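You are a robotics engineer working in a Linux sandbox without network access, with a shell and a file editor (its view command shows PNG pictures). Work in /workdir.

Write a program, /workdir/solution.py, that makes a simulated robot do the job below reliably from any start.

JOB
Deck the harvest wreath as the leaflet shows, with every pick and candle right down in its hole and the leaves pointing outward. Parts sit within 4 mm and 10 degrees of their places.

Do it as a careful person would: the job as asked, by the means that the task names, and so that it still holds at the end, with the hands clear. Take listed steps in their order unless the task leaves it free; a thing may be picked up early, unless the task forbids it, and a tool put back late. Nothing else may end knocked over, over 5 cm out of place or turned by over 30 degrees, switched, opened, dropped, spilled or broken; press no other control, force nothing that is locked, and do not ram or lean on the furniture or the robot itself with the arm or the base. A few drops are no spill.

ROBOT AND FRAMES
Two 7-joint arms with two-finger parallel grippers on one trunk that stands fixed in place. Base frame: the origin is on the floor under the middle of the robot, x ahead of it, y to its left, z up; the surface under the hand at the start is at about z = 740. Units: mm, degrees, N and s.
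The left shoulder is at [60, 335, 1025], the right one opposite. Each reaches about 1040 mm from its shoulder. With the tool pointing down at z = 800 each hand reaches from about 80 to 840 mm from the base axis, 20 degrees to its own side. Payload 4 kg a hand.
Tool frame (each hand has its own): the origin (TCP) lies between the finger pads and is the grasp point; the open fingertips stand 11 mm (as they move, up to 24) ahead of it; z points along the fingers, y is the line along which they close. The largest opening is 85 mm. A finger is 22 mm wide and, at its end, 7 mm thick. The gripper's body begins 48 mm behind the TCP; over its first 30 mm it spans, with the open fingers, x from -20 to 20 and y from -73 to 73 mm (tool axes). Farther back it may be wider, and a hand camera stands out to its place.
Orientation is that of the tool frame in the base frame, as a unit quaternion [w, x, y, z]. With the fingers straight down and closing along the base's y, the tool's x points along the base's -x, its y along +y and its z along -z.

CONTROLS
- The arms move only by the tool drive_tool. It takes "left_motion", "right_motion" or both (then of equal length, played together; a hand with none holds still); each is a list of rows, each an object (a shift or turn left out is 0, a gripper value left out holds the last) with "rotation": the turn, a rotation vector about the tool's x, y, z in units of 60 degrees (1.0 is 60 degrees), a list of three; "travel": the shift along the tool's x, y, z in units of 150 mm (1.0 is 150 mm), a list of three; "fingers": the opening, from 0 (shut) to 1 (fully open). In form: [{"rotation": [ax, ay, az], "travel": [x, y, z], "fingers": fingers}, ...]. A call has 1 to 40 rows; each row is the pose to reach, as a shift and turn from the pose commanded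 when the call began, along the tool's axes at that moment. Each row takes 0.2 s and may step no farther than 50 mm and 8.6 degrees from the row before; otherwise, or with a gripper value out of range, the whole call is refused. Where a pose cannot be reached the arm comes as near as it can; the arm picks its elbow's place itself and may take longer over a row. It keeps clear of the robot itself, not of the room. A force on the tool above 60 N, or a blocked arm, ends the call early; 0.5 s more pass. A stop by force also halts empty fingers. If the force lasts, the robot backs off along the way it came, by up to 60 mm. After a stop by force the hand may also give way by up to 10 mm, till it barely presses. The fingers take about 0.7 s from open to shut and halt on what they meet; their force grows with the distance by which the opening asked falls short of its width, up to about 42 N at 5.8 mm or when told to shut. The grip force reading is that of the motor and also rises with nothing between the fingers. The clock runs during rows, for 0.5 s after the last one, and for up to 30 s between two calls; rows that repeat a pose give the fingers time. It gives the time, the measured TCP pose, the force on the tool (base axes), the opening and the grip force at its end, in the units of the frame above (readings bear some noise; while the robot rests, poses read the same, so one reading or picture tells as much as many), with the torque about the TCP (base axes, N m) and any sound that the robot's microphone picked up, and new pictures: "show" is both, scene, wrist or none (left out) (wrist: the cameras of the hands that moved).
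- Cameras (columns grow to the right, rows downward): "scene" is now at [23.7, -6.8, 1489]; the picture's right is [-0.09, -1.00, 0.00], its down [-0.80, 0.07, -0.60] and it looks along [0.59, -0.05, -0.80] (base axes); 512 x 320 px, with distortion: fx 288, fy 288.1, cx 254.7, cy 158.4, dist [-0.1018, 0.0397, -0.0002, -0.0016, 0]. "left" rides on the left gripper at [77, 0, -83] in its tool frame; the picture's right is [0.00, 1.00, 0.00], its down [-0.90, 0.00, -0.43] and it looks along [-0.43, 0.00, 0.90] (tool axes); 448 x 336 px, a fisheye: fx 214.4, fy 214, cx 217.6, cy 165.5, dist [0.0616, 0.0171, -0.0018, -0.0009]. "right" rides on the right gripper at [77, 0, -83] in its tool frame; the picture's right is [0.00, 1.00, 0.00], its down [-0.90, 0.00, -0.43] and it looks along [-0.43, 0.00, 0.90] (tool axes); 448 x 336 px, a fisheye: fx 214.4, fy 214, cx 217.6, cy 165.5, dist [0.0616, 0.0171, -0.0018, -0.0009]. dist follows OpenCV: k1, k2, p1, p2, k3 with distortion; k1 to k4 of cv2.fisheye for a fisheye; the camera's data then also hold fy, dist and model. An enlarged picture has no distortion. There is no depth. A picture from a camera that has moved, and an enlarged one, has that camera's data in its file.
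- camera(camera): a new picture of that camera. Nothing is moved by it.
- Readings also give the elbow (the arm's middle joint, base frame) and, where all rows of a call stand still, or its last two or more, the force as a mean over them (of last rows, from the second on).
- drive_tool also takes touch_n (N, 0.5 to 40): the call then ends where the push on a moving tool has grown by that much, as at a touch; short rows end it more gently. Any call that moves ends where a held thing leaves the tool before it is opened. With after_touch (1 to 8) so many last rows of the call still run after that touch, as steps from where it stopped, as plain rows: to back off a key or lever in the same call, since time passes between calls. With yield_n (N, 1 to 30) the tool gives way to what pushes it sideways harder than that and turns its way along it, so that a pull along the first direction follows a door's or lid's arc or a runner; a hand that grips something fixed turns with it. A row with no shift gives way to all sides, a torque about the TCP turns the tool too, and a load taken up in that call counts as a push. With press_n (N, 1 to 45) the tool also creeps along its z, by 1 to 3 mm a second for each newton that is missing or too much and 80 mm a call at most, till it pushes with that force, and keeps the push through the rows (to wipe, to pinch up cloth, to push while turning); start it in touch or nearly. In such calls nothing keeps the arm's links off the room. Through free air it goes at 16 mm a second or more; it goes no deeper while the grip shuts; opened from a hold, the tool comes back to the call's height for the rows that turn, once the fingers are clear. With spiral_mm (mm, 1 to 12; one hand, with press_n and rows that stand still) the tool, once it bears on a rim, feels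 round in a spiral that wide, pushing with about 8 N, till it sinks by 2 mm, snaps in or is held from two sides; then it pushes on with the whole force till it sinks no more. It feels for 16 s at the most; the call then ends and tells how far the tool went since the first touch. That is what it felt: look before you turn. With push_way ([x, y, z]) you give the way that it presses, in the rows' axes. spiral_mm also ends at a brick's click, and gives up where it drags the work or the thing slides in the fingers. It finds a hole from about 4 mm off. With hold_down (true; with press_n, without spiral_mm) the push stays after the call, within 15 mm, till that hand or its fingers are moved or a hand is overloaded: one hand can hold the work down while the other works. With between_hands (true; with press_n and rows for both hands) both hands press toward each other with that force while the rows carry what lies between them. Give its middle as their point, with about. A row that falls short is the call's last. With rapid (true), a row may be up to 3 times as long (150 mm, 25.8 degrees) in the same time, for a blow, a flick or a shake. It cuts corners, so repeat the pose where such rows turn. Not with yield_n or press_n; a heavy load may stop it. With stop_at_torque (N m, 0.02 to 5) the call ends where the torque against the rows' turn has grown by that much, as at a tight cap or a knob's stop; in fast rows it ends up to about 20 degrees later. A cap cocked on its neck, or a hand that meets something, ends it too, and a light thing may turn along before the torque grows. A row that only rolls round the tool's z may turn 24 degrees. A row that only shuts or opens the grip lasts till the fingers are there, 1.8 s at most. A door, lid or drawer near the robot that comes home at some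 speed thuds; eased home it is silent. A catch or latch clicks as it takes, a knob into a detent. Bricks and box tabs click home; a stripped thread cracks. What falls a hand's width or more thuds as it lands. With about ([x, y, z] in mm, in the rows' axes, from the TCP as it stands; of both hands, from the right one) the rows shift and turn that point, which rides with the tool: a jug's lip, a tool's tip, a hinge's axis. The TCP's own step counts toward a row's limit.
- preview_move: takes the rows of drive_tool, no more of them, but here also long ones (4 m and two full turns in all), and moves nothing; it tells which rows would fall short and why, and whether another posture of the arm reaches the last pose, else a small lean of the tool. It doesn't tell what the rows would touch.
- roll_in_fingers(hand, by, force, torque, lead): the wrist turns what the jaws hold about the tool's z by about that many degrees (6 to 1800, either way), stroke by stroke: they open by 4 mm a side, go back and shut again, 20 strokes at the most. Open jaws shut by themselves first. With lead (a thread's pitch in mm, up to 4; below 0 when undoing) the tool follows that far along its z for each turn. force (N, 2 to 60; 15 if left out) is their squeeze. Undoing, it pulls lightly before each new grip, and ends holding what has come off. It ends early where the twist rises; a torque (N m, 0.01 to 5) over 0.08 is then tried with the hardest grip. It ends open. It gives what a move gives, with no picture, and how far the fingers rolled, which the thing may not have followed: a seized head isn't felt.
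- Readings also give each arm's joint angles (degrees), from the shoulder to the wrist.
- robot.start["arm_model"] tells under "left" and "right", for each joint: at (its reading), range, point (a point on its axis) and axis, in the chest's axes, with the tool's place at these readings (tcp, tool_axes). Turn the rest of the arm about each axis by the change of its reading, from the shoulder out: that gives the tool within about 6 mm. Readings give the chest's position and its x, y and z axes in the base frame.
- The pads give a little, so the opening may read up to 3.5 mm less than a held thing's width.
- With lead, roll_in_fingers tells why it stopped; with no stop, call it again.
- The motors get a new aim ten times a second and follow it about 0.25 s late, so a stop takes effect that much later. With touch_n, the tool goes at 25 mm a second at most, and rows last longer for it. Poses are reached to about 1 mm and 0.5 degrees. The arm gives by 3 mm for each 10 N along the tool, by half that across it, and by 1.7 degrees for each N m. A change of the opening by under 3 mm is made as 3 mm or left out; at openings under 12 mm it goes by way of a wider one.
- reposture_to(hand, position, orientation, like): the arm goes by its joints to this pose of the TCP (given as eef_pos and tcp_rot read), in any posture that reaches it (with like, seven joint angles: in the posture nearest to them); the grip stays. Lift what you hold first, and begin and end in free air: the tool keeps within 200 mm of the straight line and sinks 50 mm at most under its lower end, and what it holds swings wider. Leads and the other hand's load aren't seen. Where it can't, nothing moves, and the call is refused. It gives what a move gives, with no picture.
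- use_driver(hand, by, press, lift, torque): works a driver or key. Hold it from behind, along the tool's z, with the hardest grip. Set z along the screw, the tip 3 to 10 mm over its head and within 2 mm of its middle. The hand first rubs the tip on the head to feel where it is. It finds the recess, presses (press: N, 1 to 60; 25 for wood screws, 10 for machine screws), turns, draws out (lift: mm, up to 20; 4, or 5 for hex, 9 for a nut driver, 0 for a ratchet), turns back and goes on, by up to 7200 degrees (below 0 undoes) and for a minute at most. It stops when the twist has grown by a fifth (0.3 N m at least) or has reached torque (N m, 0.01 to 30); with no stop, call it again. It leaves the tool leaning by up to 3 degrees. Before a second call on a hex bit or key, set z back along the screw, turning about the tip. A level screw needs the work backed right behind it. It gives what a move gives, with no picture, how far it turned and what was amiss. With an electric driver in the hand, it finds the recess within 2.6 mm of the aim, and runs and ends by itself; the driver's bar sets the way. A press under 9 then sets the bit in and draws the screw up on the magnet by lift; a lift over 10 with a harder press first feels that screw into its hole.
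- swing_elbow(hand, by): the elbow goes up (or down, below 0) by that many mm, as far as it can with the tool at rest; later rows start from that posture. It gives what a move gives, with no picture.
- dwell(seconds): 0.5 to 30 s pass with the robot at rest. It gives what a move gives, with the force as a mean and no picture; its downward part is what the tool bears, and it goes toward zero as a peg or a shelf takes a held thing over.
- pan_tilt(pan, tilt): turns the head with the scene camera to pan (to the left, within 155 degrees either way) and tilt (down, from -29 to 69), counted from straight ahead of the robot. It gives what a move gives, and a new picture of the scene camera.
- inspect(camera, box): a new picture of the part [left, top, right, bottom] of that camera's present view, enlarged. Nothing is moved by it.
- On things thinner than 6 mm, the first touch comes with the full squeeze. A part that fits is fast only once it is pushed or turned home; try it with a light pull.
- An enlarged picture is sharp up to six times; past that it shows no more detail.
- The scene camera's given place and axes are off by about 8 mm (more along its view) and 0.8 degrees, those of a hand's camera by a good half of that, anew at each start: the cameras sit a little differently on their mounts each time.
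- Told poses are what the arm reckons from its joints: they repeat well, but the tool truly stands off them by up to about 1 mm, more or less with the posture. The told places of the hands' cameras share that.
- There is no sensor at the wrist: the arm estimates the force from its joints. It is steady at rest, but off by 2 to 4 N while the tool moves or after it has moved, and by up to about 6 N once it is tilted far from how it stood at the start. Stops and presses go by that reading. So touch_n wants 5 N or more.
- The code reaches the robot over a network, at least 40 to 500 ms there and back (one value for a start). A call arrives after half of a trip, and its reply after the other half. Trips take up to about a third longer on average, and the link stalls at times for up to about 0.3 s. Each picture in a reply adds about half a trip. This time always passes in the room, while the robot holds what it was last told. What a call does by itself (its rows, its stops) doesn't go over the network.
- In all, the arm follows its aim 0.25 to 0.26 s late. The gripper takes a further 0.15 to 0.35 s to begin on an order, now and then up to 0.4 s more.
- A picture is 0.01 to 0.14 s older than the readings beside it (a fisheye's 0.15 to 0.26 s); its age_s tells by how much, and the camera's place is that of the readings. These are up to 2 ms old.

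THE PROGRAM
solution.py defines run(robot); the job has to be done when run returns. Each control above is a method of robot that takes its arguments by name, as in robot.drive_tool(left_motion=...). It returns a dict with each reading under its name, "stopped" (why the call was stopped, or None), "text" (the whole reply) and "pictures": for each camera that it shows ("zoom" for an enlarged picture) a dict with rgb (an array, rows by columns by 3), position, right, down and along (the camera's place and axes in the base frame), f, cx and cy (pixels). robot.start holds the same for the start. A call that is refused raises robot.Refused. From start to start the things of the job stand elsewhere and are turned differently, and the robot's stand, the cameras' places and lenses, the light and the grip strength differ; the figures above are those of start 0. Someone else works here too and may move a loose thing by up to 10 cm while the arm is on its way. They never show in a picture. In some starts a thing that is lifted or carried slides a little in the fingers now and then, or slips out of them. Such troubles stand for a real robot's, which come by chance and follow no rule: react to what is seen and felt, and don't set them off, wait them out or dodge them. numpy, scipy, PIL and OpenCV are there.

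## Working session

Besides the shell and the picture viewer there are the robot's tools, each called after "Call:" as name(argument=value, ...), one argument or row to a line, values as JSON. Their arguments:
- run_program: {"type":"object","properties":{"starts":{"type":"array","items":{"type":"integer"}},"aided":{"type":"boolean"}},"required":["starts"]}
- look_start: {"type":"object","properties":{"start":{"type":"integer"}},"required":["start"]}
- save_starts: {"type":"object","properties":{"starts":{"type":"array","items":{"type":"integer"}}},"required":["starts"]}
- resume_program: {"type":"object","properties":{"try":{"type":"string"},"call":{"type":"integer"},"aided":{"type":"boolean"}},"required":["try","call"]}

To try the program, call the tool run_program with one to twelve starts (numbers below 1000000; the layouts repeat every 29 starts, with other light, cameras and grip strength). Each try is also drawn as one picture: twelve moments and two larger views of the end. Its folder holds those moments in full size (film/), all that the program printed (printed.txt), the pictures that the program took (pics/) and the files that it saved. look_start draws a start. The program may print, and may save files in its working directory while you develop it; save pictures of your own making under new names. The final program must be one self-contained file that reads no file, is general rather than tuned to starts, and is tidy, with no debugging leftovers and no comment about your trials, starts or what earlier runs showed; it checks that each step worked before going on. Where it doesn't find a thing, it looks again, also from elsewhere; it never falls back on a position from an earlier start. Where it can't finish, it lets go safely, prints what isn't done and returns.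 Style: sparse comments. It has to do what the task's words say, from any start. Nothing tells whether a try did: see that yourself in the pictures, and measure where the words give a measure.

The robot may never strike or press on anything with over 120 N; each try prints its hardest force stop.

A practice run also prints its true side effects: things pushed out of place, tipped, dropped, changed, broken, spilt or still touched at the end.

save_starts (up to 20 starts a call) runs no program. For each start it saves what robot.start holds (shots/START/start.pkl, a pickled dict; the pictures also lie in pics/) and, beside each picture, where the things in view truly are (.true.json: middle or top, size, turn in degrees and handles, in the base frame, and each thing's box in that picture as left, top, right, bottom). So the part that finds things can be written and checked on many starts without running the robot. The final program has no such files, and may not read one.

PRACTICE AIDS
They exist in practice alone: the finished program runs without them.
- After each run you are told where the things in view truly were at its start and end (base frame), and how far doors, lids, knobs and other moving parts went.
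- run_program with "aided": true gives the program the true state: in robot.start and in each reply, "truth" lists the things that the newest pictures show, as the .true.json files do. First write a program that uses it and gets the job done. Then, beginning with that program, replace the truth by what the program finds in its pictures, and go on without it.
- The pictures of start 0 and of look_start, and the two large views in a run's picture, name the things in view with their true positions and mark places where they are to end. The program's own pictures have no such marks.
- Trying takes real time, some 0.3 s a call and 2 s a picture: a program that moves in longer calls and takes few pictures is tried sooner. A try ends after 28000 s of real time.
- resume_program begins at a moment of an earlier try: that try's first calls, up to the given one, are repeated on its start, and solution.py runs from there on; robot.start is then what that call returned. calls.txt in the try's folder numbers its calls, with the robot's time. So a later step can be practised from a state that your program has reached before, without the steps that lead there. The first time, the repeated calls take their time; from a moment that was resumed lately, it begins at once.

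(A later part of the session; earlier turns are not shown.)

```bash
cd /workdir; cat src/s7_job.py
```

```text
# ---------------------------------------------------------------- the job

def in_tool_frame(view, tool):
    return View(view.rgb, view.f, view.centre, inv(tool) @ view.pose, view.open)


class Decker(Bench):
    """Takes the parts one by one and sets them in."""

    def __init__(self, robot):
        super().__init__(robot)
        self.tries, self.reseated, self.mishaps = dict.fromkeys(SHAPES, 0), [], []
        self.last, self.busy_with = self.arms[0], None

    def confirm(self, arm, part, trust):
        """The part's pose as one more picture corrects it, or None if it is not there."""
        shape, sunk = part.shape, self.world.sunk(part.pose)
        sight = Sight(arm.shoot(part.middle, shape.radius + 25), shape, part.middle, 0.5, slack=0.2)
        pose, (share,) = refine([sight], part.pose, sunk, (5, 4, 3, 2, 2), trust)
        dbg('confirm', part.kind, share, carry(pose, shape.anchor) - carry(part.pose, shape.anchor), shape.turned_by(pose, part.pose), view=(sight, pose, sunk), quiet=share > 0.65)
        return pose if share > 0.5 and shape.moved_by(pose, part.pose) < 3.5 and shape.turned_by(pose, part.pose) < 8 else None

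    def grip(self, arm, part, grasp):
        shape, world = part.shape, self.world
        arm.fingers(opening_at(world, part.pose @ grasp, part))
        arm.travel(part.pose @ grasp @ shift(-APPROACH * UP))
        lean = 0.2 if part.tilt < 0.1 else 1.5
        pose = self.confirm(arm, part, (1, 1, 0.7, lean, lean, 2))
        if pose is None:
            raise Trouble(f'the {shape.name} has moved')
        part.pose, tool = pose, pose @ grasp
        arm.dead_ends.append((tool, 25))
        arm.slide(tool @ shift(-40 * UP))
        if not arm.slide(tool, hold=2, touch_n=12) and norm(arm.tool[:3, 3] - tool[:3, 3]) > 3:
            raise Trouble(f'the fingers met something at the {shape.name}')
        arm.fingers(0)
        dbg('grip', arm.opening, arm.readings[arm.side + '_contact_force'], (inv(tool) @ arm.tool)[:3, 3], quiet=True)
        if abs(arm.opening - shape.width) > 5:
            raise Trouble(f'the fingers missed the {shape.name}')
        arm.dead_ends.pop()
        held = inv(arm.tool) @ pose
        anchor = carry(held, shape.anchor)
        arm.held = Part(part.kind, shift((0, -anchor[1], 0)) @ swung(held, anchor, held[:3, 2] * (1, 0, 1)), 0.8)
        arm.held_at = arm.opening
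        world.parts.remove(part)

    def let_go(self, arm):
        part = self.busy_with = arm.held
        part.pose, arm.held = arm.tool @ part.pose, None
        self.world.parts.append(part)
        arm.fingers(opening_at(self.world, arm.tool, part))
        arm.withdraw(APPROACH)
        return part

    def own_sight(self, arm):
        part = arm.held
        view = arm.shoot(carry(arm.tool, part.middle), part.shape.radius + 25)
        return Sight(in_tool_frame(view, arm.tool), part.shape, part.middle, 0.35, slack=0.3)

    def sits_as_known(self, arm):
        """Checks the part in the fingers with the hand's own camera, and corrects its pose a little."""
        part, sight = arm.held, self.own_sight(arm)
        pose, (share,) = refine([sight], part.pose, 0, (6, 4, 3, 2, 2), (0.7, 0.5, 0.7, 2, 1, 3))
        dbg('own', share, part.shape.moved_by(pose, part.pose), part.shape.turned_by(pose, part.pose), pose[:3, 3] - part.pose[:3, 3], view=(sight, pose, 0), held=(arm, part.pose, pose), quiet=share > 0.75 * part.quality)
        if share < 0.75 * part.quality or part.shape.moved_by(pose, part.pose) > 1.8 or part.shape.turned_by(pose, part.pose) > 6:
            return False
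        part.pose = pose
        return True

    def station(self, arm):
        """Two poses in which the hand shows its part, and from where the other hand looks at it."""
        place, other = carry(self.world.board, (-BOARD_SIZE[0] - 75, 0, 130)) * (1, 0, 1), arm.other
        yaw, down, roll = lattice((90, 70, 50), (18, 26), (0, 30, -30, 60, -60)).reshape(-1, 3).T
        sights = shift(place - 25 * UP) @ spin(2, yaw * arm.sign) @ spin(1, 90 + down) @ spin(2, roll - 90)
        posts = sights @ shift(-205 * UP) @ spin(0, -24.0) @ inv(other.mount)
        Q, slack = other.chain.solve(posts)
        best = np.argmax(np.minimum(slack, 25) + 2 * np.minimum(other.clearance(Q), 25) - down / 2 - np.abs(roll) / 10 + yaw / 20)
        tools = shift(place) @ spin(2, yaw[best] * arm.sign + np.arange(0, 360, 90)) @ spin(1, 180.0)
        Q, slack = arm.chain.solve(tools)
        order = np.argsort(np.abs(Q[:, 6] - arm.joints[6]) + 1000 * (slack < 5))
        return [tools[order[0]], next(tools[i] for i in order if (i - order[0]) % 2)], posts[best]

    def measure(self, arm):
        """Finds with both hands' cameras how the part lies in the fingers."""
        part, shape = arm.held, arm.held.shape
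        tools, post = self.station(arm)
        views = []
        for tool in tools:
            arm.travel(tool)
            arm.other.travel(post, gap=8)
            views.append(in_tool_frame(arm.other.shoot(carry(arm.tool, part.middle), shape.radius + 35), arm.tool))
        own = self.own_sight(arm)
        sights = [Sight(view, shape, part.middle, 0.4, slack=0.7) for view in views] + [own]
        coarse = [Sight(view, shape, part.middle, 1.3) for view in views + [own.view]]
        pivot = shift(carry(part.pose, shape.anchor))
        x, z, lean = lattice(range(-9, 10, 3), range(-12, 16, 3), range(-90, 91, 10)).reshape(-1, 3).T
        poses = shift(np.c_[x, 0 * x, z]) @ pivot @ spin(1, lean) @ inv(pivot) @ part.pose
        scores = np.array([sum(sight.evidence(pose, 0) for sight in coarse) for pose in poses])
        fits = [refine(sights, pose, 0, (5, 4, 3, 2, 2, 1.5)) for pose in [part.pose, *poses[np.argsort(-scores)[:3]]]]
        pose, shares = max(fits, key=lambda fit: sum(sight.evidence(fit[0], 0) for sight in sights) + 1500 * fit[1].mean())
        dbg('measure', shares, pose[:3, 3] - part.pose[:3, 3], shape.turned_by(pose, part.pose), held=(arm, part.pose, pose))
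        for sight in sights: dbg(view=(sight, pose, 0))
        if shares.mean() < 0.45:
            raise Trouble(f'the {shape.name} was not made out in the fingers')
        part.pose, part.quality = pose, min(shares[-1], 0.8)

    def insert(self, arm, seat, feel_around):
        """Sets the held part in. False if it is still in the fingers."""
        world, part, depth = self.world, arm.held, arm.held.shape.depth
        hole = norm(world.mouths() - seat[:3, 3], axis=1).argmin()
        in_ring, tool = inv(world.ring) @ shift(-UP) @ seat, seat @ inv(part.pose)
        arm.travel(arm.raised(tool @ shift(-90 * UP), 90 * (1 + tool[2, 2])))
        if not self.follow_ring(arm.shoot(world.mouths()[hole], 115)):
            self.find_ring_again(arm)
        if not self.sits_as_known(arm):
            return False
        tool = world.ring @ in_ring @ inv(part.pose)
        arm.travel(shift((depth + 16) * UP) @ tool)
        for aside in [np.zeros(3), *1.8 * circle(5)][:6 if feel_around else 1]:
            if arm.slide(shift(aside + (depth + 4) * UP) @ tool, step=6.0, hold=2, touch_n=9):
                arm.slide(shift(aside - 1.5 * UP) @ tool, step=3.0, touch_n=9)
            short = arm.tool[2, 3] - tool[2, 3]
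            dbg('insert', hole, short, arm.tool[:2, 3] - tool[:2, 3], arm.readings[arm.side + '_contact_force'], quiet=short < 2.5)
            if short < depth - 7:
                self.let_go(arm)
                part.pose = world.seat(hole)
                pose = self.confirm(arm, part, (2, 2, 2, 3, 3, 8))
                if pose is None:
                    self.review(part)
                else:
                    part.hole, part.pose = hole, pose
                return True
            arm.slide(shift(7 * UP) @ arm.tool, step=4.0)
        arm.slide(shift(15 * UP) @ arm.tool)
        return False

    def lay_down(self, arm):
        world, part = self.world, arm.held
        pose = plan_place(arm, rests(world, part), 40)
        if pose is None:
            tool = self.station(arm)[0][0]
            lowest = carry(tool, np.r_[carry(part.pose, part.shape.surface), [25 * UP]])[:, 2].min()
            tool = shift((world.table + 3 - lowest) * UP) @ tool
        else:
            tool = pose @ inv(part.pose)
        arm.travel(shift(35 * UP) @ tool)
        arm.slide(tool, touch_n=7)
        self.review(self.let_go(arm))

    def fill(self, loose):
        """Brings one of these parts into the ring, or at least into a better pose."""
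        world = self.world
        part = self.busy_with = min(loose, key=lambda part: (sum(norm(part.middle - place) < 30 for place in self.mishaps),
                                                             -np.sign(part.middle[1]) * self.last.sign, part.tilt))
        limit = (12 if part.shape.round else 24) + 3 * self.tries[part.kind]
        self.tries[part.kind] += 1
        direct = plan_pick(self.arms, part, seats(world, part), limit)
        plan = direct or plan_pick(self.arms, part, rests(world, part), 60)
        if plan is None:
            raise Trouble(f'no way to take the {part.shape.name}')
        arm = self.last = plan[0]
        dbg('PICK', part.kind, part.middle, part.tilt, arm.side, angle((part.pose @ plan[1])[:3, 2], -UP), clearance_at(world, (part.pose @ plan[1])[None], part), 'direct' if direct else 'REST')
        self.grip(arm, part, plan[1])
        sunk = world.sunk(part.pose)
        if not arm.slide(shift((sunk + 20) * UP) @ arm.tool, step=7.0):
            raise Trouble(f'the {part.shape.name} did not come free')
        pin_unsure = not sunk and 'pumpkin' in part.shape.name
        for attempt in range(4 if direct else 0):
            if attempt or pin_unsure:
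                self.measure(arm)
            seat = plan_place(arm, seats(world, arm.held), limit + 6)
            if seat is None:
                break
            if self.insert(arm, seat, feel_around=attempt > 0):
                self.tries[part.kind] = 0
                return
        dbg('lay down')
        self.lay_down(arm)

    def reseat(self, part):
        """Turns a part in its hole and pushes it down. It is not pulled out, as the ring might come with it."""
        world, self.busy_with = self.world, part
        self.reseated.append(part.hole)
        seat = world.seat(part.hole)
        if part.shape.round:
            seat = seat @ spin(2, heading(inv(seat) @ part.pose))
        plan = plan_pick(self.arms, part, (seat @ spins(part.shape), 0.0), 60)
        if plan is None:
            raise Trouble(f'no way to put the {part.shape.name} right')
        arm, grasp = plan
        dbg('RESEAT', part.kind, part.hole, world.seating(part), arm.side, angle((part.pose @ grasp)[:3, 2], -UP), clearance_at(world, (part.pose @ grasp)[None], part))
        self.grip(arm, part, grasp)
        arm.slide(shift(-1.5 * UP) @ seat @ inv(arm.held.pose), step=3.0, hold=2, touch_n=12)
        self.review(self.let_go(arm))

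    def check(self):
        """Looks the wreath over, and takes a closer look at what does not seem to sit right."""
        world = self.world
        seated = [part for part in world.parts if part.hole is not None]
        arm = min(self.arms, key=lambda arm: norm(arm.tool[:3, 3] - world.ring[:3, 3]))
        views = list(arm.looks(world.ring[:3, 3] + 20 * UP, 165, 310, 3))
        if world.empty_holes() and not any(self.follow_ring(view) for view in views):
            self.find_ring_again(arm)
            views = list(arm.looks(world.ring[:3, 3] + 20 * UP, 165, 310, 3))
        for part in seated:
            seat = world.seat(part.hole)
            sights = [Sight(view, part.shape, carry(seat, part.shape.middle), 0.5, slack=0.5) for view in views]
            pose, shares = refine(sights, seat, part.shape.depth, trust=(3, 3, 3, 4, 4, 10))
            part.quality = shares.mean() if views else 0.0
            if part.quality > 0.4:
                part.pose = pose
        seen = [part for part in seated if part.quality > 0.4]
        if len(seen) < len(seated) / 2:
            raise Trouble('the wreath was not made out')
        if not world.empty_holes():
            collars = np.array([carry(part.pose, part.shape.depth * UP) for part in seen])
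            world.ring = adjust_ring(world.ring, [part.hole for part in seen], collars)
        for part in seated:
            dbg('seat', part.kind, part.hole, world.seating(part), part.quality, quiet=part in seen and world.sits_right(part))
            if part not in seen or not world.sits_right(part):
                self.review(part)

    def recover(self):
        """Empties the hands, draws them back and finds again what may have moved."""
        world = self.world
        for arm in self.arms:
            if arm.held and arm.opening < 3:
                self.busy_with, arm.held = arm.held, None
                self.busy_with.pose = arm.tool @ self.busy_with.pose
                self.busy_with.pose[2, 3] += world.table + 20 - self.busy_with.middle[2]
                world.parts.append(self.busy_with)
            if arm.held:
                self.lay_down(arm)
            elif arm.clearance(arm.joints[None])[0] < 12:
                arm.fingers(arm.opening + 10)
                arm.withdraw(APPROACH)
        if self.busy_with in world.parts:
            self.mishaps.append(self.busy_with.middle)
            self.review(self.busy_with)
        self.busy_with = None

    def advance(self, kinds):
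        """Does the next thing that these kinds of parts need. False if there is none."""
        world = self.world
        if not world.loose(kinds):
            self.check()
        askew = [part for part in world.parts
                 if part.hole is not None and self.reseated.count(part.hole) < 3 and not world.sits_right(part)]
        if world.loose(kinds):
            self.fill(world.loose(kinds))
        elif askew:
            self.reseat(askew[0])
        else:
            return False
        return True

    def deck(self):
        self.set_up()
        kinds, troubled = [], False
        for step in STEPS:
            kinds += step
            self.search(kinds, self.world.ring[:3, 3])
            for _ in range(18):
                try:
                    if troubled:
                        self.recover()
                        troubled = False
                    if not self.advance(kinds):
                        break
                except Trouble as trouble:
                    print(f'Trying again, as {trouble}.')
                    troubled = True

    def finish(self):
        for arm in self.arms:
            try:
                if arm.held:
                    self.lay_down(arm)
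                elif arm.clearance(arm.joints[None])[0] < 12:
                    arm.fingers(arm.opening + 10)
                    arm.withdraw(APPROACH)
                arm.travel(arm.home)
            except Trouble as trouble:
                print(f'Not back in its place, as {trouble}.')
        done = [part.hole for part in self.world.parts if part.hole is not None and self.world.sits_right(part)]
        left = [SHAPES[kind].name for hole, kind in enumerate(PATTERN) if hole not in done]
        print('Not in place: ' + ', '.join(left) + '.' if left else 'The wreath is decked.')


def run(robot):
    decker = Decker(robot)
    try:
        decker.deck()
    except Trouble as trouble:
        print(f'Stopped, as {trouble}.')
    decker.finish()
```

```bash
cd /workdir; cat src/s5_plan.py src/s6_setup.py
```

```text
# ---------------------------------------------------------------- planning

TIGHTEST, APPROACH = -3.5, 70.0


@lru_cache(maxsize=None)
def grasps(kind):
    """Tool poses in the part's frame, and what each costs for a poor hold."""
    shape = SHAPES[kind]
    (lo, hi), reach = shape.span, tip_reach(shape.width)
    heights = np.linspace(lo, hi, 7)[1::2] if hi - lo > 20 else [(lo + hi) / 2]
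    if shape.round:
        twists, asides, depths, flips = [0], (-4, 0, 4), (6, 10, 14), [0]
    else:
        twists, asides, depths, flips = (-12, 0, 12), (-8, -7, -5.5, -3, 0, 3, 5.5, 7, 8), (1, 3, 5, 7), (0, 180)
    twist, height, lean, aside, depth, flip = lattice(twists, heights, range(0, 360, 10), asides, depths, flips).reshape(-1, 6).T
    G = spin(2, twist) @ shift(np.outer(height, UP)) @ spin(1, lean) @ shift(np.c_[aside, 0 * aside, depth - reach]) @ spin(2, flip)
    x, _, z = np.moveaxis(carry(inv(G), np.outer(np.arange(lo, hi + 1), UP)), -1, 0)
    within = np.minimum(11 - np.abs(x), np.minimum(reach - z, z - reach + 30))
    hold = np.minimum(np.clip(within / 10, 0, 1).sum(1) / min(hi - lo + 1, 20), 1)
    G, hold = G[hold > 0.12], hold[hold > 0.12]
    axis = np.outer(np.linspace(0, shape.surface[:, 2].max(), 12), UP)
    room = hand_distance(carry(inv(G), axis), shape.width, shape.width).min(1) - shape.width / 2 + 3
    if not shape.round:
        room = np.minimum(room, hand_distance(carry(inv(G), shape.pieces[0].surface), shape.width, shape.width + 14).min(1))
    cost = 3 * np.log(hold.max() / hold) + np.maximum(1.5 - room, 0) ** 2
    return G[room > -0.5], cost[room > -0.5]


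def spins(shape, step=15.0):
    return spin(2, np.arange(0, 360, step) if shape.round else [0.0])


def room_at(world, tools, part, play):
    """The hand's room around this part. Fixed things may come nearer than other parts, but must not be touched."""
    points, radii = hand_points(round(part.shape.width), round(part.shape.width + 2 * play))
    X = carry(tools.astype(np.float32), points)
    fixed, loose = ((d.reshape(X.shape[:-1]) - radii).min(-1)
                    for d in (world.fixed_distance(X.reshape(-1, 3)), world.parts_distance(X.reshape(-1, 3), part)))
    return np.minimum(2 * fixed - 1.5, loose + 1)


def clearance_at(world, tools, part):
    """The room with open fingers at these poses, and with shut ones on the way up from there."""
    room = room_at(world, tools, part, 2)
    for height in (9, 20):
        free = room > TIGHTEST
        if free.any():
            room[free] = np.minimum(room[free], room_at(world, shift(height * UP) @ tools[free], part, 0))
    return room


def opening_at(world, tool, part):
    """The opening that leaves the most room on both faces of the fingers."""
    plays = np.array([7, 5.5, 4, 3, 2])
    rooms = np.array([room_at(world, tool, part, play) for play in plays])
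    return part.shape.width + 2 * plays[np.argmax(np.minimum(plays, rooms) + 0.05 * plays)]


class Options:
    """The cost of each grasp at each pose of the part, worked out only as far as needed."""

    def __init__(self, arm, part, grasps, poses, cost=0.0):
        self.arm, self.part, self.grasps, self.poses = arm, part, grasps, poses
        direction, position = np.moveaxis(poses[:, :3] @ grasps[:, None, :, 2:], -1, 0)
        tilt, stretch = angle(direction, -UP), arm.chain.stretch(position, direction)
        cost = cost + (tilt / 32) ** 2 + (np.maximum(stretch - 0.93, 0) / 0.04) ** 2 + np.maximum(-arm.sign * position[..., 1], 0) / 150
        self.cost = np.where((tilt < 72) & (stretch < 0.99), cost, np.inf)
        self.known = np.isinf(self.cost)

    @property
    def sure(self):
        return np.where(self.known, self.cost, np.inf)

    def work_out(self, rows, count=4):
        pending = np.where(self.cost[rows] < self.sure[rows].min(1, keepdims=True), self.cost[rows], np.inf)
        columns = np.argsort(pending, 1)[:, :count]
        wanted = np.isfinite(np.take_along_axis(pending, columns, 1))
        rows, columns = np.broadcast_to(rows[:, None], columns.shape)[wanted], columns[wanted]
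        if not len(rows):
            return
        tools, world, chain = self.poses[columns] @ self.grasps[rows], self.arm.world, self.arm.chain
        Q, slack = chain.solve(np.r_[tools, tools @ shift(-APPROACH * UP), shift(40 * UP) @ tools])
        slack = slack.reshape(3, -1).min(0)
        room = np.where(slack > 2, world.distance(chain.balls(Q[:len(tools)])).min(1) - 68, -9)
        if (room > 0).any():
            room[room > 0] = np.minimum(room[room > 0], clearance_at(world, tools[room > 0], self.part))
        extra = (np.maximum(6 - room, 0) / 2.6) ** 2 + 2 * np.maximum(-room, 0) + (np.maximum(15 - slack, 0) / 8) ** 2
        extra += 0.3 * (Q[:len(tools), 6] / 120) ** 2
        for pose, reach in self.arm.dead_ends:
            extra += 6 * ((norm(tools[:, :3, 3] - pose[:3, 3], axis=1) < reach) & (rotation_between(tools, pose) < 30))
        self.cost[rows, columns] += np.where(room > TIGHTEST, extra, np.inf)
        self.known[rows, columns] = True


def cheapest(base, tables, limit):
    """The grasp that is cheapest over all tables together: its cost, itself and the part's pose in each table."""
    for patience in np.arange(60) * 0.12:
        bound = base + sum(table.cost.min(1) for table in tables)
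        sure = base + sum(table.sure.min(1) for table in tables)
        if bound.min() + patience >= min(sure.min(), limit):
            break
        rows = np.argsort(bound)[:10]
        for table in tables:
            table.work_out(rows[bound[rows] < limit])
    best = sure.argmin()
    return sure[best], tables[0].grasps[best], [table.poses[table.sure[best].argmin()] for table in tables]


def seats(world, part):
    """The poses at which the part may end in the ring."""
    loose = [other for other in world.loose() if other is not part]
    poses = [world.seat(hole) for hole in world.empty_holes([part.kind])]
    poses = [shift(UP) @ pose @ spins(part.shape) for pose in poses
             if all(other.shape.distance(carry(inv(other.pose) @ pose, part.shape.surface)).min() > -2 for other in loose)]
    return np.concatenate(poses + [np.zeros((0, 4, 4))]), 0.0


def rests(world, part):
    """Poses at which the part may be laid on a free spot in front of the board, and their costs."""
    shape = part.shape
    spots = carry(world.board, lattice([-BOARD_SIZE[0] - 75], np.arange(-180, 181, 30), [-BOARD_THICK]).reshape(-1, 3))
    free = np.minimum(world.parts_distance(spots + 15 * UP, part), world.fixed_distance(spots + 45 * UP) * 2)
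    spot = spots[np.argmax(np.minimum(free, 85) - 0.03 * np.abs(spots[:, 1] - world.ring[1, 3]))]
    yaw, tilt = lattice(range(0, 360, 30), shape.rests).reshape(-1, 2).T
    poses = spin(2, yaw) @ spin(1, tilt) @ shift(-np.mean(shape.span) * UP)
    poses = shift(spot + np.outer(1.5 - carry(poses, shape.surface)[..., 2].min(1), UP)) @ poses
    turns = spins(shape, 30.0)
    return (poses[:, None] @ turns).reshape(-1, 4, 4), np.repeat((tilt - shape.rests[0]) / 20, len(turns))


def plan_pick(arms, part, targets, limit):
    """The arm and the grasp that take the part so that it can reach one of the targets, or None."""
    G, base = grasps(part.kind)
    best = None
    for arm in sorted(arms, key=lambda arm: -arm.sign * part.middle[1]) if len(targets[0]) else ():
        poses = part.pose @ spins(part.shape)
        usable = np.isfinite(Options(arm, part, G, poses).cost).any(1)
        if usable.any():
            tables = [Options(arm, part, G[usable], poses), Options(arm, part, G[usable], *targets)]
            cost, grasp, (pose, _) = cheapest(base[usable], tables, limit)
            if cost < limit:
                best, limit = (arm, inv(part.pose) @ pose @ grasp), cost - 1.5
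    return best


def plan_place(arm, targets, limit):
    """The best of the targets for what the arm holds, or None."""
    if not len(targets[0]):
        return None
    cost, _, (pose,) = cheapest(np.zeros(1), [Options(arm, arm.held, inv(arm.held.pose)[None], *targets)], limit)
    return pose if cost < limit else None

# ---------------------------------------------------------------- finding things

class Bench:
    """Finds the ring, the board and the parts, and keeps the world up to date."""

    def __init__(self, robot):
        self.robot = robot
        readings = dict(robot.start)
        self.arms = left, right = [Arm(robot, readings, side) for side in ('left', 'right')]
        left.other, right.other = right, left
        self.head = robot.start['pictures']['scene']
        self.use(World(level(620, 0, RING_TOP, 0)))

    def use(self, world):
        self.world = world
        for arm in self.arms:
            arm.world = world

    def nearest_arm(self, point):
        return self.arms[int(point[1] < 0)]

    def missing(self, kinds=SHAPES):
        known = [part.kind for part in self.world.parts]
        return [kind for kind in kinds if known.count(kind) < PATTERN.count(kind)]

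    def overview(self, target, radius):
        """An enlarged picture from the head."""
        head = self.head
        x = carry(inv(camera_pose(head)), target)
        size = np.array(head['rgb'].shape[1::-1])
        middle = np.clip(x[:2] / x[2] * head['f'] + (head['cx'], head['cy']), 30, size - 30)
        half = head['f'] * radius / x[2] * np.array([1, 0.625])
        box = np.r_[np.maximum(middle - half, 0), np.minimum(middle + half, size)]
        picture = self.robot.inspect(camera='scene', box=np.round(box).astype(int).tolist())['pictures']['zoom']
        return View.of(picture, camera_pose(picture))

    def first_look(self):
        ahead = self.world.ring[:3, 3]
        for pan in (None, 0, 25, -25):
            if pan is not None:
                for arm in self.arms:
                    arm.travel(arm.home)
                self.head = self.robot.pan_tilt(pan=pan, tilt=50)['pictures']['scene']
            middle = spot_ring(self.overview(ahead, 600), ahead, 350)
            if middle is not None:
                return self.use(World(shift(middle)))
        raise Trouble('the ring was not found')

    def calibrate(self, arm):
        arm.offset = arm.error = np.eye(4)
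        sightings = []
        for view in arm.looks(self.world.ring[:3, 3], 145, 300, 9, twist=0.3):
            holes, centres = find_ring(view, self.world.ring, range(16), 110)
            if len(holes) < 11:
                continue
            self.world.ring = adjust_ring(self.world.ring, holes, centres)
            sightings.append((view, holes, view.project(centres)))
            if len(sightings) >= 4:
                ring, error, miss = calibrate(sightings[-4:], self.world.ring)
                if miss < 3:
                    arm.error = error
                    arm.find_bias()
                    return ring
        return None

    def set_up(self):
        for arm in self.arms:
            arm.fingers(85)
        for _ in range(3):
            self.first_look()
            left, right = rings = [self.calibrate(arm) for arm in self.arms]
            if left is not None and right is not None and norm(left[:3, 3] - right[:3, 3]) < 6:
                break
        else:
            raise Trouble("the ring's holes were not found")
        self.use(World(level(*np.mean(rings, 0)[:3, 3], heading(left) + wrap(heading(right) - heading(left), 90) / 2)))
        for arm, ring in zip(self.arms, rings):
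            arm.offset = shift(self.world.ring[:3, 3] - ring[:3, 3])
        self.survey()

    def survey(self):
        world, views = self.world, []
        for distance in (310, 400):
            for arm in self.arms[::-1]:
                for x, y, radius in ((-125, 255, 150), (75, 225, 125)):
                    views += arm.looks(carry(world.board, (x, y * arm.sign, 10)), radius * distance / 310, distance, 3)
            board = find_board(views, world.board)
            if board is not None:
                break
        else:
            raise Trouble('the board was not found')
        world.board, world.leaflet = board, board @ inv(world.board) @ world.leaflet
        leaflet = find_leaflet(views, world.leaflet)
        if leaflet is not None:
            world.leaflet, world.leaflet_width = leaflet, LEAFLET_SIZE[0] + 5
        self.take_in(views, self.missing())
        self.search(SHAPES, carry(world.board, (-BOARD_SIZE[0] - 60, 0, 0)))

    def add(self, part):
        """Takes a part into the world if the pictures leave no doubt and its place is not another's."""
        if part is None or part.quality < 0.55 or part.evidence < 600:
            return False
        if any(norm(other.middle - part.middle) < 14 for other in self.world.parts):
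            return False
        upright = swung(part.pose, part.middle, UP)
        stands_free = self.world.fixed_distance(carry(upright, part.shape.pieces[0].surface)).min() > 2.5
        if part.shape.round and part.tilt < 11 and (stands_free or self.world.sunk(upright)):
            part.pose = upright
        self.world.parts.append(part)
        self.world.note_seats()
        return True

    def take_in(self, views, kinds):
        doubtful = []
        for kind, spots in spot_parts(views, kinds, self.world) if kinds else ():
            for spot in spots[:12]:
                if self.missing([kind]) and self.world.parts_distance(spot[None])[0] > 3:
                    part = fit_part(views, kind, spot, self.world)
                    if part and not self.add(part) and part.quality > 0.3 and part.evidence > 300:
                        doubtful.append(part)
        for part in sorted(doubtful, key=lambda part: -part.evidence)[:4]:
            if self.missing([part.kind]) and self.world.parts_distance(part.middle[None])[0] > 3:
                self.add(self.examine(part))

    def examine(self, part):
        """The part as it shows in new close views of its place, or None."""
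        views = list(self.nearest_arm(part.middle).looks(part.middle, part.shape.radius + 45, 220, 3))
        return fit_part(views, part.kind, part.middle, self.world, [part.pose])

    def search(self, kinds, around):
        """Looks over the table, nearest places first, till no part of these kinds is missing."""
        around = np.r_[around[:2], self.world.table + 20]
        tiles = carry(self.world.board, lattice((-320, -120, 80), np.arange(-440, 441, 220), [10]).reshape(-1, 3))
        for middle in [around, *tiles[np.argsort(norm(tiles - around, axis=1))]]:
            if self.missing(kinds):
                self.take_in(list(self.nearest_arm(middle).looks(middle, 160, 320, 3)), self.missing(kinds))

    def review(self, part):
        """Finds the part anew, at its place or elsewhere; near the ring, the ring's place is checked first."""
        world, arm = self.world, self.nearest_arm(part.middle)
        if len(world.empty_holes()) > 1 and norm(part.middle - world.ring[:3, 3]) < 165:
            if not any(self.follow_ring(view) for view in arm.looks(world.ring[:3, 3], 165, 310, 2)):
                self.find_ring_again(arm)
        found = self.examine(part)
        world.parts.remove(part)
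        if not self.add(found):
            self.search([part.kind], part.middle)

    def in_plain_sight(self, view, points):
        rays = np.linspace(points + 2 * UP, view.eye, 60).reshape(-1, 3)
        held = [arm.held.shape.distance(carry(inv(arm.tool @ arm.held.pose), rays)).min() for arm in self.arms if arm.held]
        return view.shows(points).all() and min(held + [self.world.parts_distance(rays).min()]) > 0

    def follow_ring(self, view):
        """Corrects the ring's pose by the empty holes in the view. False if they are not where they were."""
        world = self.world
        shown = [hole for hole in world.empty_holes() if self.in_plain_sight(view, world.mouths()[hole] + RIMS[hole] * circle(8))]
        holes, centres = find_rims(view, world.ring, world.empty_holes(), 5)
        if len(holes) < max(len(shown) / 2, 1):
            dbg('  rims', shown, holes)
            return False
        dbg('  rims', shown, holes, norm(adjust_ring(world.ring, holes, centres)[:3, 3] - world.ring[:3, 3]), quiet=norm(adjust_ring(world.ring, holes, centres)[:3, 3] - world.ring[:3, 3]) < 1.5)
        world.move_ring(adjust_ring(world.ring, holes, centres))
        return True

    def find_ring_again(self, arm):
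        world = self.world
        dbg('ring lost')
        for view in arm.looks(world.ring[:3, 3], 230, 340, 4):
            holes, centres = find_ring(view, world.ring, world.empty_holes(), 130)
            if len(holes) >= max(len(world.empty_holes()) / 2, 1):
                middle = spot_ring(view, world.ring[:3, 3], 130)
                dbg('ring at', middle, holes)
                world.move_ring(adjust_ring(shift(middle - world.ring[:3, 3]) @ world.ring, holes, centres))
                return
        raise Trouble('the ring was not found again')
```

```bash
cd /workdir; cat src/s1_geom.py
```

```text
"""Decks the harvest wreath: pumpkins, pine cones, leaves, then candles."""
import itertools
from functools import lru_cache

import cv2
import numpy as np
from scipy.ndimage import gaussian_filter, maximum_filter
from scipy.optimize import least_squares
from scipy.spatial.transform import Rotation

# ---------------------------------------------------------------- geometry

UP = np.array([0.0, 0.0, 1.0])
norm = np.linalg.norm


def unit(v):
    v = np.asarray(v, float)
    return v / np.maximum(norm(v, axis=-1, keepdims=True), 1e-9)


def turn(degrees):
    return Rotation.from_rotvec(np.asarray(degrees, float), degrees=True).as_matrix()


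def frame(R=np.eye(3), p=(0, 0, 0)):
    R, p = np.asarray(R, float), np.asarray(p, float)
    T = np.zeros(np.broadcast_shapes(R.shape[:-2], p.shape[:-1]) + (4, 4))
    T[..., :3, :3], T[..., :3, 3], T[..., 3, 3] = R, p, 1
    return T


def spin(axis, degrees):
    return frame(turn(np.multiply.outer(degrees, np.eye(3)[axis])))


def shift(p):
    return frame(p=p)


def inv(T):
    R = np.swapaxes(T[..., :3, :3], -1, -2)
    return frame(R, -(R @ T[..., :3, 3:])[..., 0])


def carry(T, X):
    """Points X (n, 3) or one point, moved by one pose or by many."""
    X = np.asarray(X)
    if X.ndim == 1:
        return T[..., :3, :3] @ X + T[..., :3, 3]
    return X @ np.swapaxes(T[..., :3, :3], -1, -2) + T[..., None, :3, 3]


def angle(a, b):
    return np.degrees(np.arccos(np.clip((unit(a) * unit(b)).sum(-1), -1, 1)))


def rotation_between(A, B):
    trace = (A[..., :3, :3] * B[..., :3, :3]).sum((-1, -2))
    return np.degrees(np.arccos(np.clip((trace - 1) / 2, -1, 1)))


def wrap(degrees, period=360):
    return (degrees + period / 2) % period - period / 2


def heading(T):
    return np.degrees(np.arctan2(T[1, 0], T[0, 0]))


def level(x, y, z, yaw):
    return frame(turn(yaw * UP), (x, y, z))


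def pointing(z):
    """Poses whose z is the given direction."""
    z = unit(z)
    x = unit(np.cross(np.where(np.abs(z[..., 1:2]) < 0.9, (0, 1, 0), (1, 0, 0)), z))
    return frame(np.stack([x, np.cross(z, x), z], -1))


def swung(pose, pivot, direction):
    """The pose turned about a pivot, by the shortest way, till its z has that direction."""
    rotation = turn(unit(np.cross(pose[:3, 2], direction)) * angle(pose[:3, 2], direction))
    return frame(rotation, pivot) @ shift(-pivot) @ pose


def circle(n):
    a = np.arange(n) * 2 * np.pi / n
    return np.c_[np.cos(a), np.sin(a), np.zeros(n)]


def directions(n):
    i = np.arange(n)
    z = 1 - (2 * i + 1) / n
    r = np.sqrt(1 - z * z)
    return np.c_[r * np.cos(2.39996 * i), r * np.sin(2.39996 * i), z]


def lattice(*axes):
    return np.stack(np.meshgrid(*axes, indexing='ij'), -1).astype(float)


def box_distance(X, lo, hi):
    x, y, z = (np.maximum(lo[i] - X[..., i], X[..., i] - hi[i]) for i in range(3))
    outside = np.sqrt(np.maximum(x, 0) ** 2 + np.maximum(y, 0) ** 2 + np.maximum(z, 0) ** 2)
    return outside + np.minimum(np.maximum(np.maximum(x, y), z), 0)


def box_corners(lo, hi):
    return lattice(*zip(lo, hi)).reshape(-1, 3)


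def box_surface(lo, hi, step):
    X = lattice(*[np.linspace(a, b, int(np.ceil((b - a) / step)) + 1) for a, b in zip(lo, hi)]).reshape(-1, 3)
    return X[box_distance(X, lo, hi) > -1e-6]


class Outline:
    """Signed distance to a plane polygon."""

    def __init__(self, polygon):
        self.origin = polygon.min(0) - 45
        size = ((np.ptp(polygon, axis=0) + 90) * 4).astype(int)
        inside = np.zeros(size[::-1], np.uint8)
        cv2.fillPoly(inside, [np.round((polygon - self.origin) * 4).astype(np.int32)], 1)
        self.table = (cv2.distanceTransform(1 - inside, cv2.DIST_L2, 0) - cv2.distanceTransform(inside, cv2.DIST_L2, 0)) / 4

    def __call__(self, a, b):
        i = np.clip(((b - self.origin[1]) * 4 + 0.5).astype(int), 0, self.table.shape[0] - 1)
        j = np.clip(((a - self.origin[0]) * 4 + 0.5).astype(int), 0, self.table.shape[1] - 1)
        return self.table[i, j]


def mirrored(half):
    half = np.array(half, float)
    return np.r_[half, half[::-1] * (-1, 1)]


class Lathe:
    """A round piece about the part's z, given as (radius, height) pairs."""
    convex = True

    def __init__(self, colour, profile, rough=0.3):
        self.colour, self.profile, self.rough = colour, np.array(profile, float), rough
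        self.outline = Outline(mirrored(profile))
        self.vertices = np.concatenate([circle(20) * r + UP * z for r, z in profile])
        r, z = self.profile.T
        heights = np.linspace(z[0], z[-1], int(np.ptp(z) / 4) + 2)
        self.surface = np.concatenate([circle(12) * np.interp(h, z, r) + UP * h for h in heights])
        self.middle = UP * np.average(heights, weights=np.interp(heights, z, r))

    def distance(self, X):
        return self.outline(np.hypot(X[..., 0], X[..., 1]), X[..., 2])

    def nearness(self, eye):
        return self.middle[2] * np.sign(eye[2] - 30)


class Blade:
    """The leaf itself: a dished sheet that rises along the part's x."""
    convex, rough = False, 0.5
    HALF = [(3, -0.5), (6.5, -3), (10, -2), (13.3, 0.5), (17, 1.8), (20, 3.3), (18, 7.3), (14.7, 11), (18.5, 14.7),
            (20.3, 18.5), (22.4, 26.3), (14.7, 27.2), (7.7, 24.3), (7.3, 29.5), (5.6, 34.3), (0.2, 42)]
    ROOT = shift((7, 0, 32)) @ spin(1, -35.0)

    def __init__(self, colour):
        self.colour = colour
        edge = mirrored(self.HALF)
        self.outline = Outline(edge)
        self.vertices = self.on_sheet(edge)
        inner = lattice(np.arange(-20, 21, 4), np.arange(0, 41, 4)).reshape(-1, 2)
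        inner = self.on_sheet(inner[self.outline(*inner.T) < -1])
        self.surface = np.r_[self.vertices, inner]
        self.middle = inner.mean(0)

    @staticmethod
    def dish(across, along):
        return 0.0034 * np.minimum((along - 19) ** 2, 600) + 0.0058 * np.minimum(across ** 2, 520) - 1.6

    def on_sheet(self, P):
        return carry(self.ROOT, np.c_[P[:, 1], P[:, 0], self.dish(*P.T)])

    def distance(self, X):
        along, across, off = np.moveaxis(carry(inv(self.ROOT), X), -1, 0)
        return np.hypot(np.maximum(self.outline(across, along), 0), off - self.dish(across, along)) - 1

    def nearness(self, eye):
        return 99 * np.sign(eye[0] - 7)


class Shape:
    """A kind of part. Its origin is the tip that goes into the hole; the first piece is the showy one.

    It is gripped within a span of heights, where it has that width. Rests are the tilts at which it can be laid down.
    """

    def __init__(self, name, pieces, span, width, rests, depth=18, blob=8):
        self.name, self.pieces, self.depth, self.blob = name, pieces, depth, blob
        self.span, self.width, self.rests = span, width, rests
        self.round = pieces[0].convex
        self.surface = np.concatenate([p.surface for p in pieces])
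        self.middle, self.anchor = pieces[0].middle, np.mean(span) * UP
        self.radius = norm(self.surface - self.middle, axis=1).max()

    def turned_by(self, A, B):
        return angle(A[..., :3, 2], B[..., :3, 2]) if self.round else rotation_between(A, B)

    def moved_by(self, A, B):
        return norm(carry(A, self.anchor) - carry(B, self.anchor), axis=-1)

    def distance(self, X):
        return np.min([piece.distance(X) for piece in self.pieces], 0)


PIN = Lathe('pin', [(3, 0), (4, 2), (4, 18)])
STEM = Lathe('stem', [(2.9, 44), (2.2, 52)])
SLEEVE = Lathe('sleeve', [(7.5, 18), (7.5, 33.7), (6, 34.7)])
PUMPKIN = [(7, 18), (12.5, 19.9), (15.5, 22), (17.5, 26.5), (17.9, 32), (17.4, 37), (15.8, 41.5), (10, 45)]
CONE = [(10, 18), (14, 27), (15.3, 37), (14.4, 47), (10.5, 57), (5, 66), (1, 69)]
CANDLE = [(10.5, 0), (10.5, 78), (9, 84), (2, 87)]
SHAPES = {
    'orange': Shape('orange pumpkin', (Lathe('orange', PUMPKIN, 0.6), PIN, STEM), (29, 34), 36.7, (60, 75)),
    'white': Shape('white pumpkin', (Lathe('white', PUMPKIN, 0.6), PIN, STEM), (29, 34), 36.7, (60, 75)),
    'cone': Shape('pine cone', (Lathe('cone', CONE, 1.0), PIN), (33, 43), 33.7, (72,)),
    'red': Shape('red leaf', (Blade('red'), SLEEVE, PIN), (20, 34), 15.0, (55, 70, 85, 100), blob=6),
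    'yellow': Shape('yellow leaf', (Blade('yellow'), SLEEVE, PIN), (20, 34), 15.0, (55, 70, 85, 100), blob=6),
    'candle': Shape('candle', (Lathe('wax', CANDLE),), (40, 78), 20.7, (0, 90), depth=21, blob=7),
}

# The leaflet's view from above, clockwise from the far hole, and its steps.
PATTERN = ['orange', 'red', 'candle', 'cone', 'white', 'yellow', 'candle', 'cone'] * 2
STEPS = [('white', 'orange'), ('cone',), ('yellow', 'red'), ('candle',)]

# The ring's frame is the middle of its top face; each hole's x points outward.
RING_TOP, RING_HEIGHT = 775.0, 26.0
HOLES = spin(2, -22.5 * np.arange(16)) @ shift((102, 0, 0))
RIMS = np.array([14.7 if kind == 'candle' else 8.4 for kind in PATTERN])

# The board's frame is the middle of its top face.
BOARD_SIZE, BOARD_THICK, RACK_HEIGHT = np.array([140.0, 340.0]), 9.0, 20.0
RACK_HOLES = np.array([[(a, side * y, RACK_HEIGHT), (b, side * y, RACK_HEIGHT)] for side in (-1, 1)
                       for a, b, y in ((-105, -35, 190), (-105, -35, 275), (35, 105, 190), (40, 105, 275))], float)
RACKS = [(a - (edge, edge, RACK_HEIGHT), b + (edge, edge, 0)) for (a, b), edge in zip(RACK_HOLES, (13.3, 13.3, 13.3, 20.5) * 2)]
LEAFLET_FOOT, LEAFLET_LEAN, LEAFLET_SIZE = 170.0, 30.0, (210.0, 300.0)


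def tip_reach(opening):
    """How far the fingertips stand ahead of the TCP."""
    return 11 + 57.15 * (np.sqrt(1 - ((opening / 2 - 5.4) / 57.15) ** 2) - 0.76)


def hand_boxes(narrow, wide):
    """The gripper as (lo, hi, sampling step), over all openings from narrow to wide."""
    a, b, front, back = narrow / 2, wide / 2, tip_reach(narrow), tip_reach(wide)
    finger = [((-11, a, back - 39), (11, b + 7, front), 3.5),
              ((-8, a + 7, back - 45), (8, b + 13.5, front - 6.5), 4.5),
              ((-18, a + 1, back - 58), (18, b + 15, front - 39), 7),
              ((-14, a + 15, back - 60), (14, b + 32, front - 44), 8),
              ((-19, 0, -52), (19, min(b + 40, 72), back - 58), 10)]
    other = [((lo[0], -hi[1], lo[2]), (hi[0], -lo[1], hi[2]), step) for lo, hi, step in finger]
    body = [((-20, -71, -95), (20, 71, -48), 14),
            ((-36, -40, -150), (36, 40, -72), 18),
            ((36, -16, -125), (96, 16, -70), 14),
            ((-62, -18, -128), (-36, 18, -82), 16),
            ((36, -46, -185), (82, 46, -140), 22)]
    return finger + other + body


@lru_cache(maxsize=None)
def hand_points(narrow, wide):
    """Points all over the gripper and its wrist, each with a radius."""
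    boxes = hand_boxes(narrow, wide)
    clouds = [box_surface(*box) for box in boxes] + [np.outer(np.arange(-160, -330, -30), UP)]
    radii = [max(0, box[2] - 5) * 0.35 for box in boxes] + [52]
    return np.concatenate(clouds).astype(np.float32), np.repeat(radii, [len(c) for c in clouds]).astype(np.float32)


def hand_distance(X, narrow, wide):
    wrist = np.hypot(np.hypot(X[..., 0], X[..., 1]), X[..., 2] - np.clip(X[..., 2], -320, -160)) - 50
    return np.min([box_distance(X, lo, hi) for lo, hi, _ in hand_boxes(narrow, wide)] + [wrist], 0)


class Part:
    def __init__(self, kind, pose, quality=0.0, evidence=0.0):
        self.kind, self.shape, self.pose = kind, SHAPES[kind], pose
        self.quality, self.evidence = quality, evidence
        self.hole = None

    @property
    def middle(self):
        return carry(self.pose, self.shape.middle)

    @property
    def tilt(self):
        return angle(self.pose[:3, 2], UP)


class World:
    """What stands on the table, as distances."""
    FAR = 30.0

    def __init__(self, ring):
        self.ring = ring
        self.board = shift(-RING_HEIGHT * UP) @ level(*ring[:3, 3], 0)
        self.leaflet = self.board @ shift((LEAFLET_FOOT - 10, 0, -BOARD_THICK))
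        self.leaflet_width = LEAFLET_SIZE[0] + 70
        self.parts = []

    @property
    def table(self):
        return self.board[2, 3] - BOARD_THICK

    def seat(self, hole):
        return self.ring @ HOLES[hole] @ shift(-SHAPES[PATTERN[hole]].depth * UP)

    def empty_holes(self, kinds=SHAPES):
        filled = [part.hole for part in self.parts]
        return [hole for hole, kind in enumerate(PATTERN) if kind in kinds and hole not in filled]

    def loose(self, kinds=SHAPES):
        return [part for part in self.parts if part.kind in kinds and part.hole is None]

    def seating(self, part, hole=None):
        """How far the part stands beside the hole's middle, how far above its seat, and by how much it is turned."""
        hole = part.hole if hole is None else hole
        x, y, z = carry(inv(part.pose), self.mouths()[hole])
        astray = 0 if part.shape.round else heading(inv(self.seat(hole)) @ part.pose)
        return np.array([np.hypot(x, y), part.shape.depth - z, abs(astray)])

    def sits_right(self, part):
        return (self.seating(part) < (4.5, 2.8, 6.5)).all()

    def note_seats(self):
        """Gives their holes to those parts that stand in one of their kind."""
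        for part in self.loose():
            for hole in self.empty_holes([part.kind]):
                aside, high, _ = self.seating(part, hole)
                if aside < 4.5 and -5 < high < part.shape.depth - 2 and part.tilt < 18:
                    part.hole = hole

    def move_ring(self, ring):
        for part in self.parts:
            if part.hole is not None:
                part.pose = ring @ inv(self.ring) @ part.pose
        self.ring = ring

    def mouths(self):
        """The middles of all holes in the ring and the racks."""
        return np.r_[(self.ring @ HOLES)[:, :3, 3], carry(self.board, RACK_HOLES.reshape(-1, 3))]

    def sunk(self, pose):
        """How deep a part at this pose stands in a hole."""
        mouths = self.mouths()
        x, y, z = carry(inv(pose), mouths[norm(mouths - pose[:3, 3], axis=1).argmin()])
        return z if np.hypot(x, y) < 5 and 2 < z < 27 and pose[2, 2] > 0.9 else 0.0

    def seats_near(self, shape, middle):
        """Upright poses in those holes that put the part's middle near this place."""
        poses = []
        for mouth in self.mouths():
            pose = level(*mouth - shape.depth * UP, np.degrees(np.arctan2(*(middle - mouth)[1::-1])))
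            if norm((carry(pose, shape.middle) - middle) * (1, 1, 0.4)) < 12:
                poses.append(pose)
        return poses

    def leaflet_distance(self, X):
        L = carry(inv(self.leaflet @ spin(1, LEAFLET_LEAN)).astype(X.dtype), X)
        return box_distance(L, (0, -self.leaflet_width, -99), (150, self.leaflet_width, LEAFLET_SIZE[1]))

    def fixed_distance(self, X):
        B = carry(inv(self.board).astype(X.dtype), X)
        d = np.minimum(X[:, 2] - self.table, self.leaflet_distance(X))
        low = np.flatnonzero(B[:, 2] < RING_HEIGHT + 20 + self.FAR)
        if len(low):
            B, R = B[low], X[low] - self.ring[:3, 3]
            section = np.c_[np.hypot(R[:, 0], R[:, 1]), np.zeros(len(R)), R[:, 2]]
            near = np.minimum(box_distance(section, (81, -99, -22), (123, 99, -4)) - 4.5,
                              box_distance(B, (*-BOARD_SIZE, -99), (*BOARD_SIZE, 0)))
            lo, hi = B.min(0) - self.FAR, B.max(0) + self.FAR
            for box in RACKS:
                if (box[0] < hi).all() and (box[1] > lo).all():
                    near = np.minimum(near, box_distance(B, *box))
            d[low] = np.minimum(d[low], near)
        return d

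    def parts_distance(self, X, skip=None):
        d = np.full(len(X), self.FAR * 3)
        low = np.flatnonzero(X[:, 2] < self.table + 105 + self.FAR * 3)
        L = X[low]
        for part in self.parts:
            if part is not skip:
                off = L - part.middle.astype(X.dtype)
                rough = np.sqrt(np.einsum('ij,ij->i', off, off)) - part.shape.radius
                near = np.flatnonzero(rough < 15)
                rough[near] = part.shape.distance(carry(inv(part.pose), L[near]))
                d[low] = np.minimum(d[low], rough)
        return d

    def distance(self, X, skip=None):
        flat = X.reshape(-1, 3)
        return np.minimum(self.fixed_distance(flat), self.parts_distance(flat, skip)).reshape(X.shape[:-1])

    def hand_clearance(self, tools, narrow, wide, skip=None):
        points, radii = hand_points(round(narrow), round(wide))
        return (self.distance(carry(tools.astype(np.float32), points), skip) - radii).min(-1)
```

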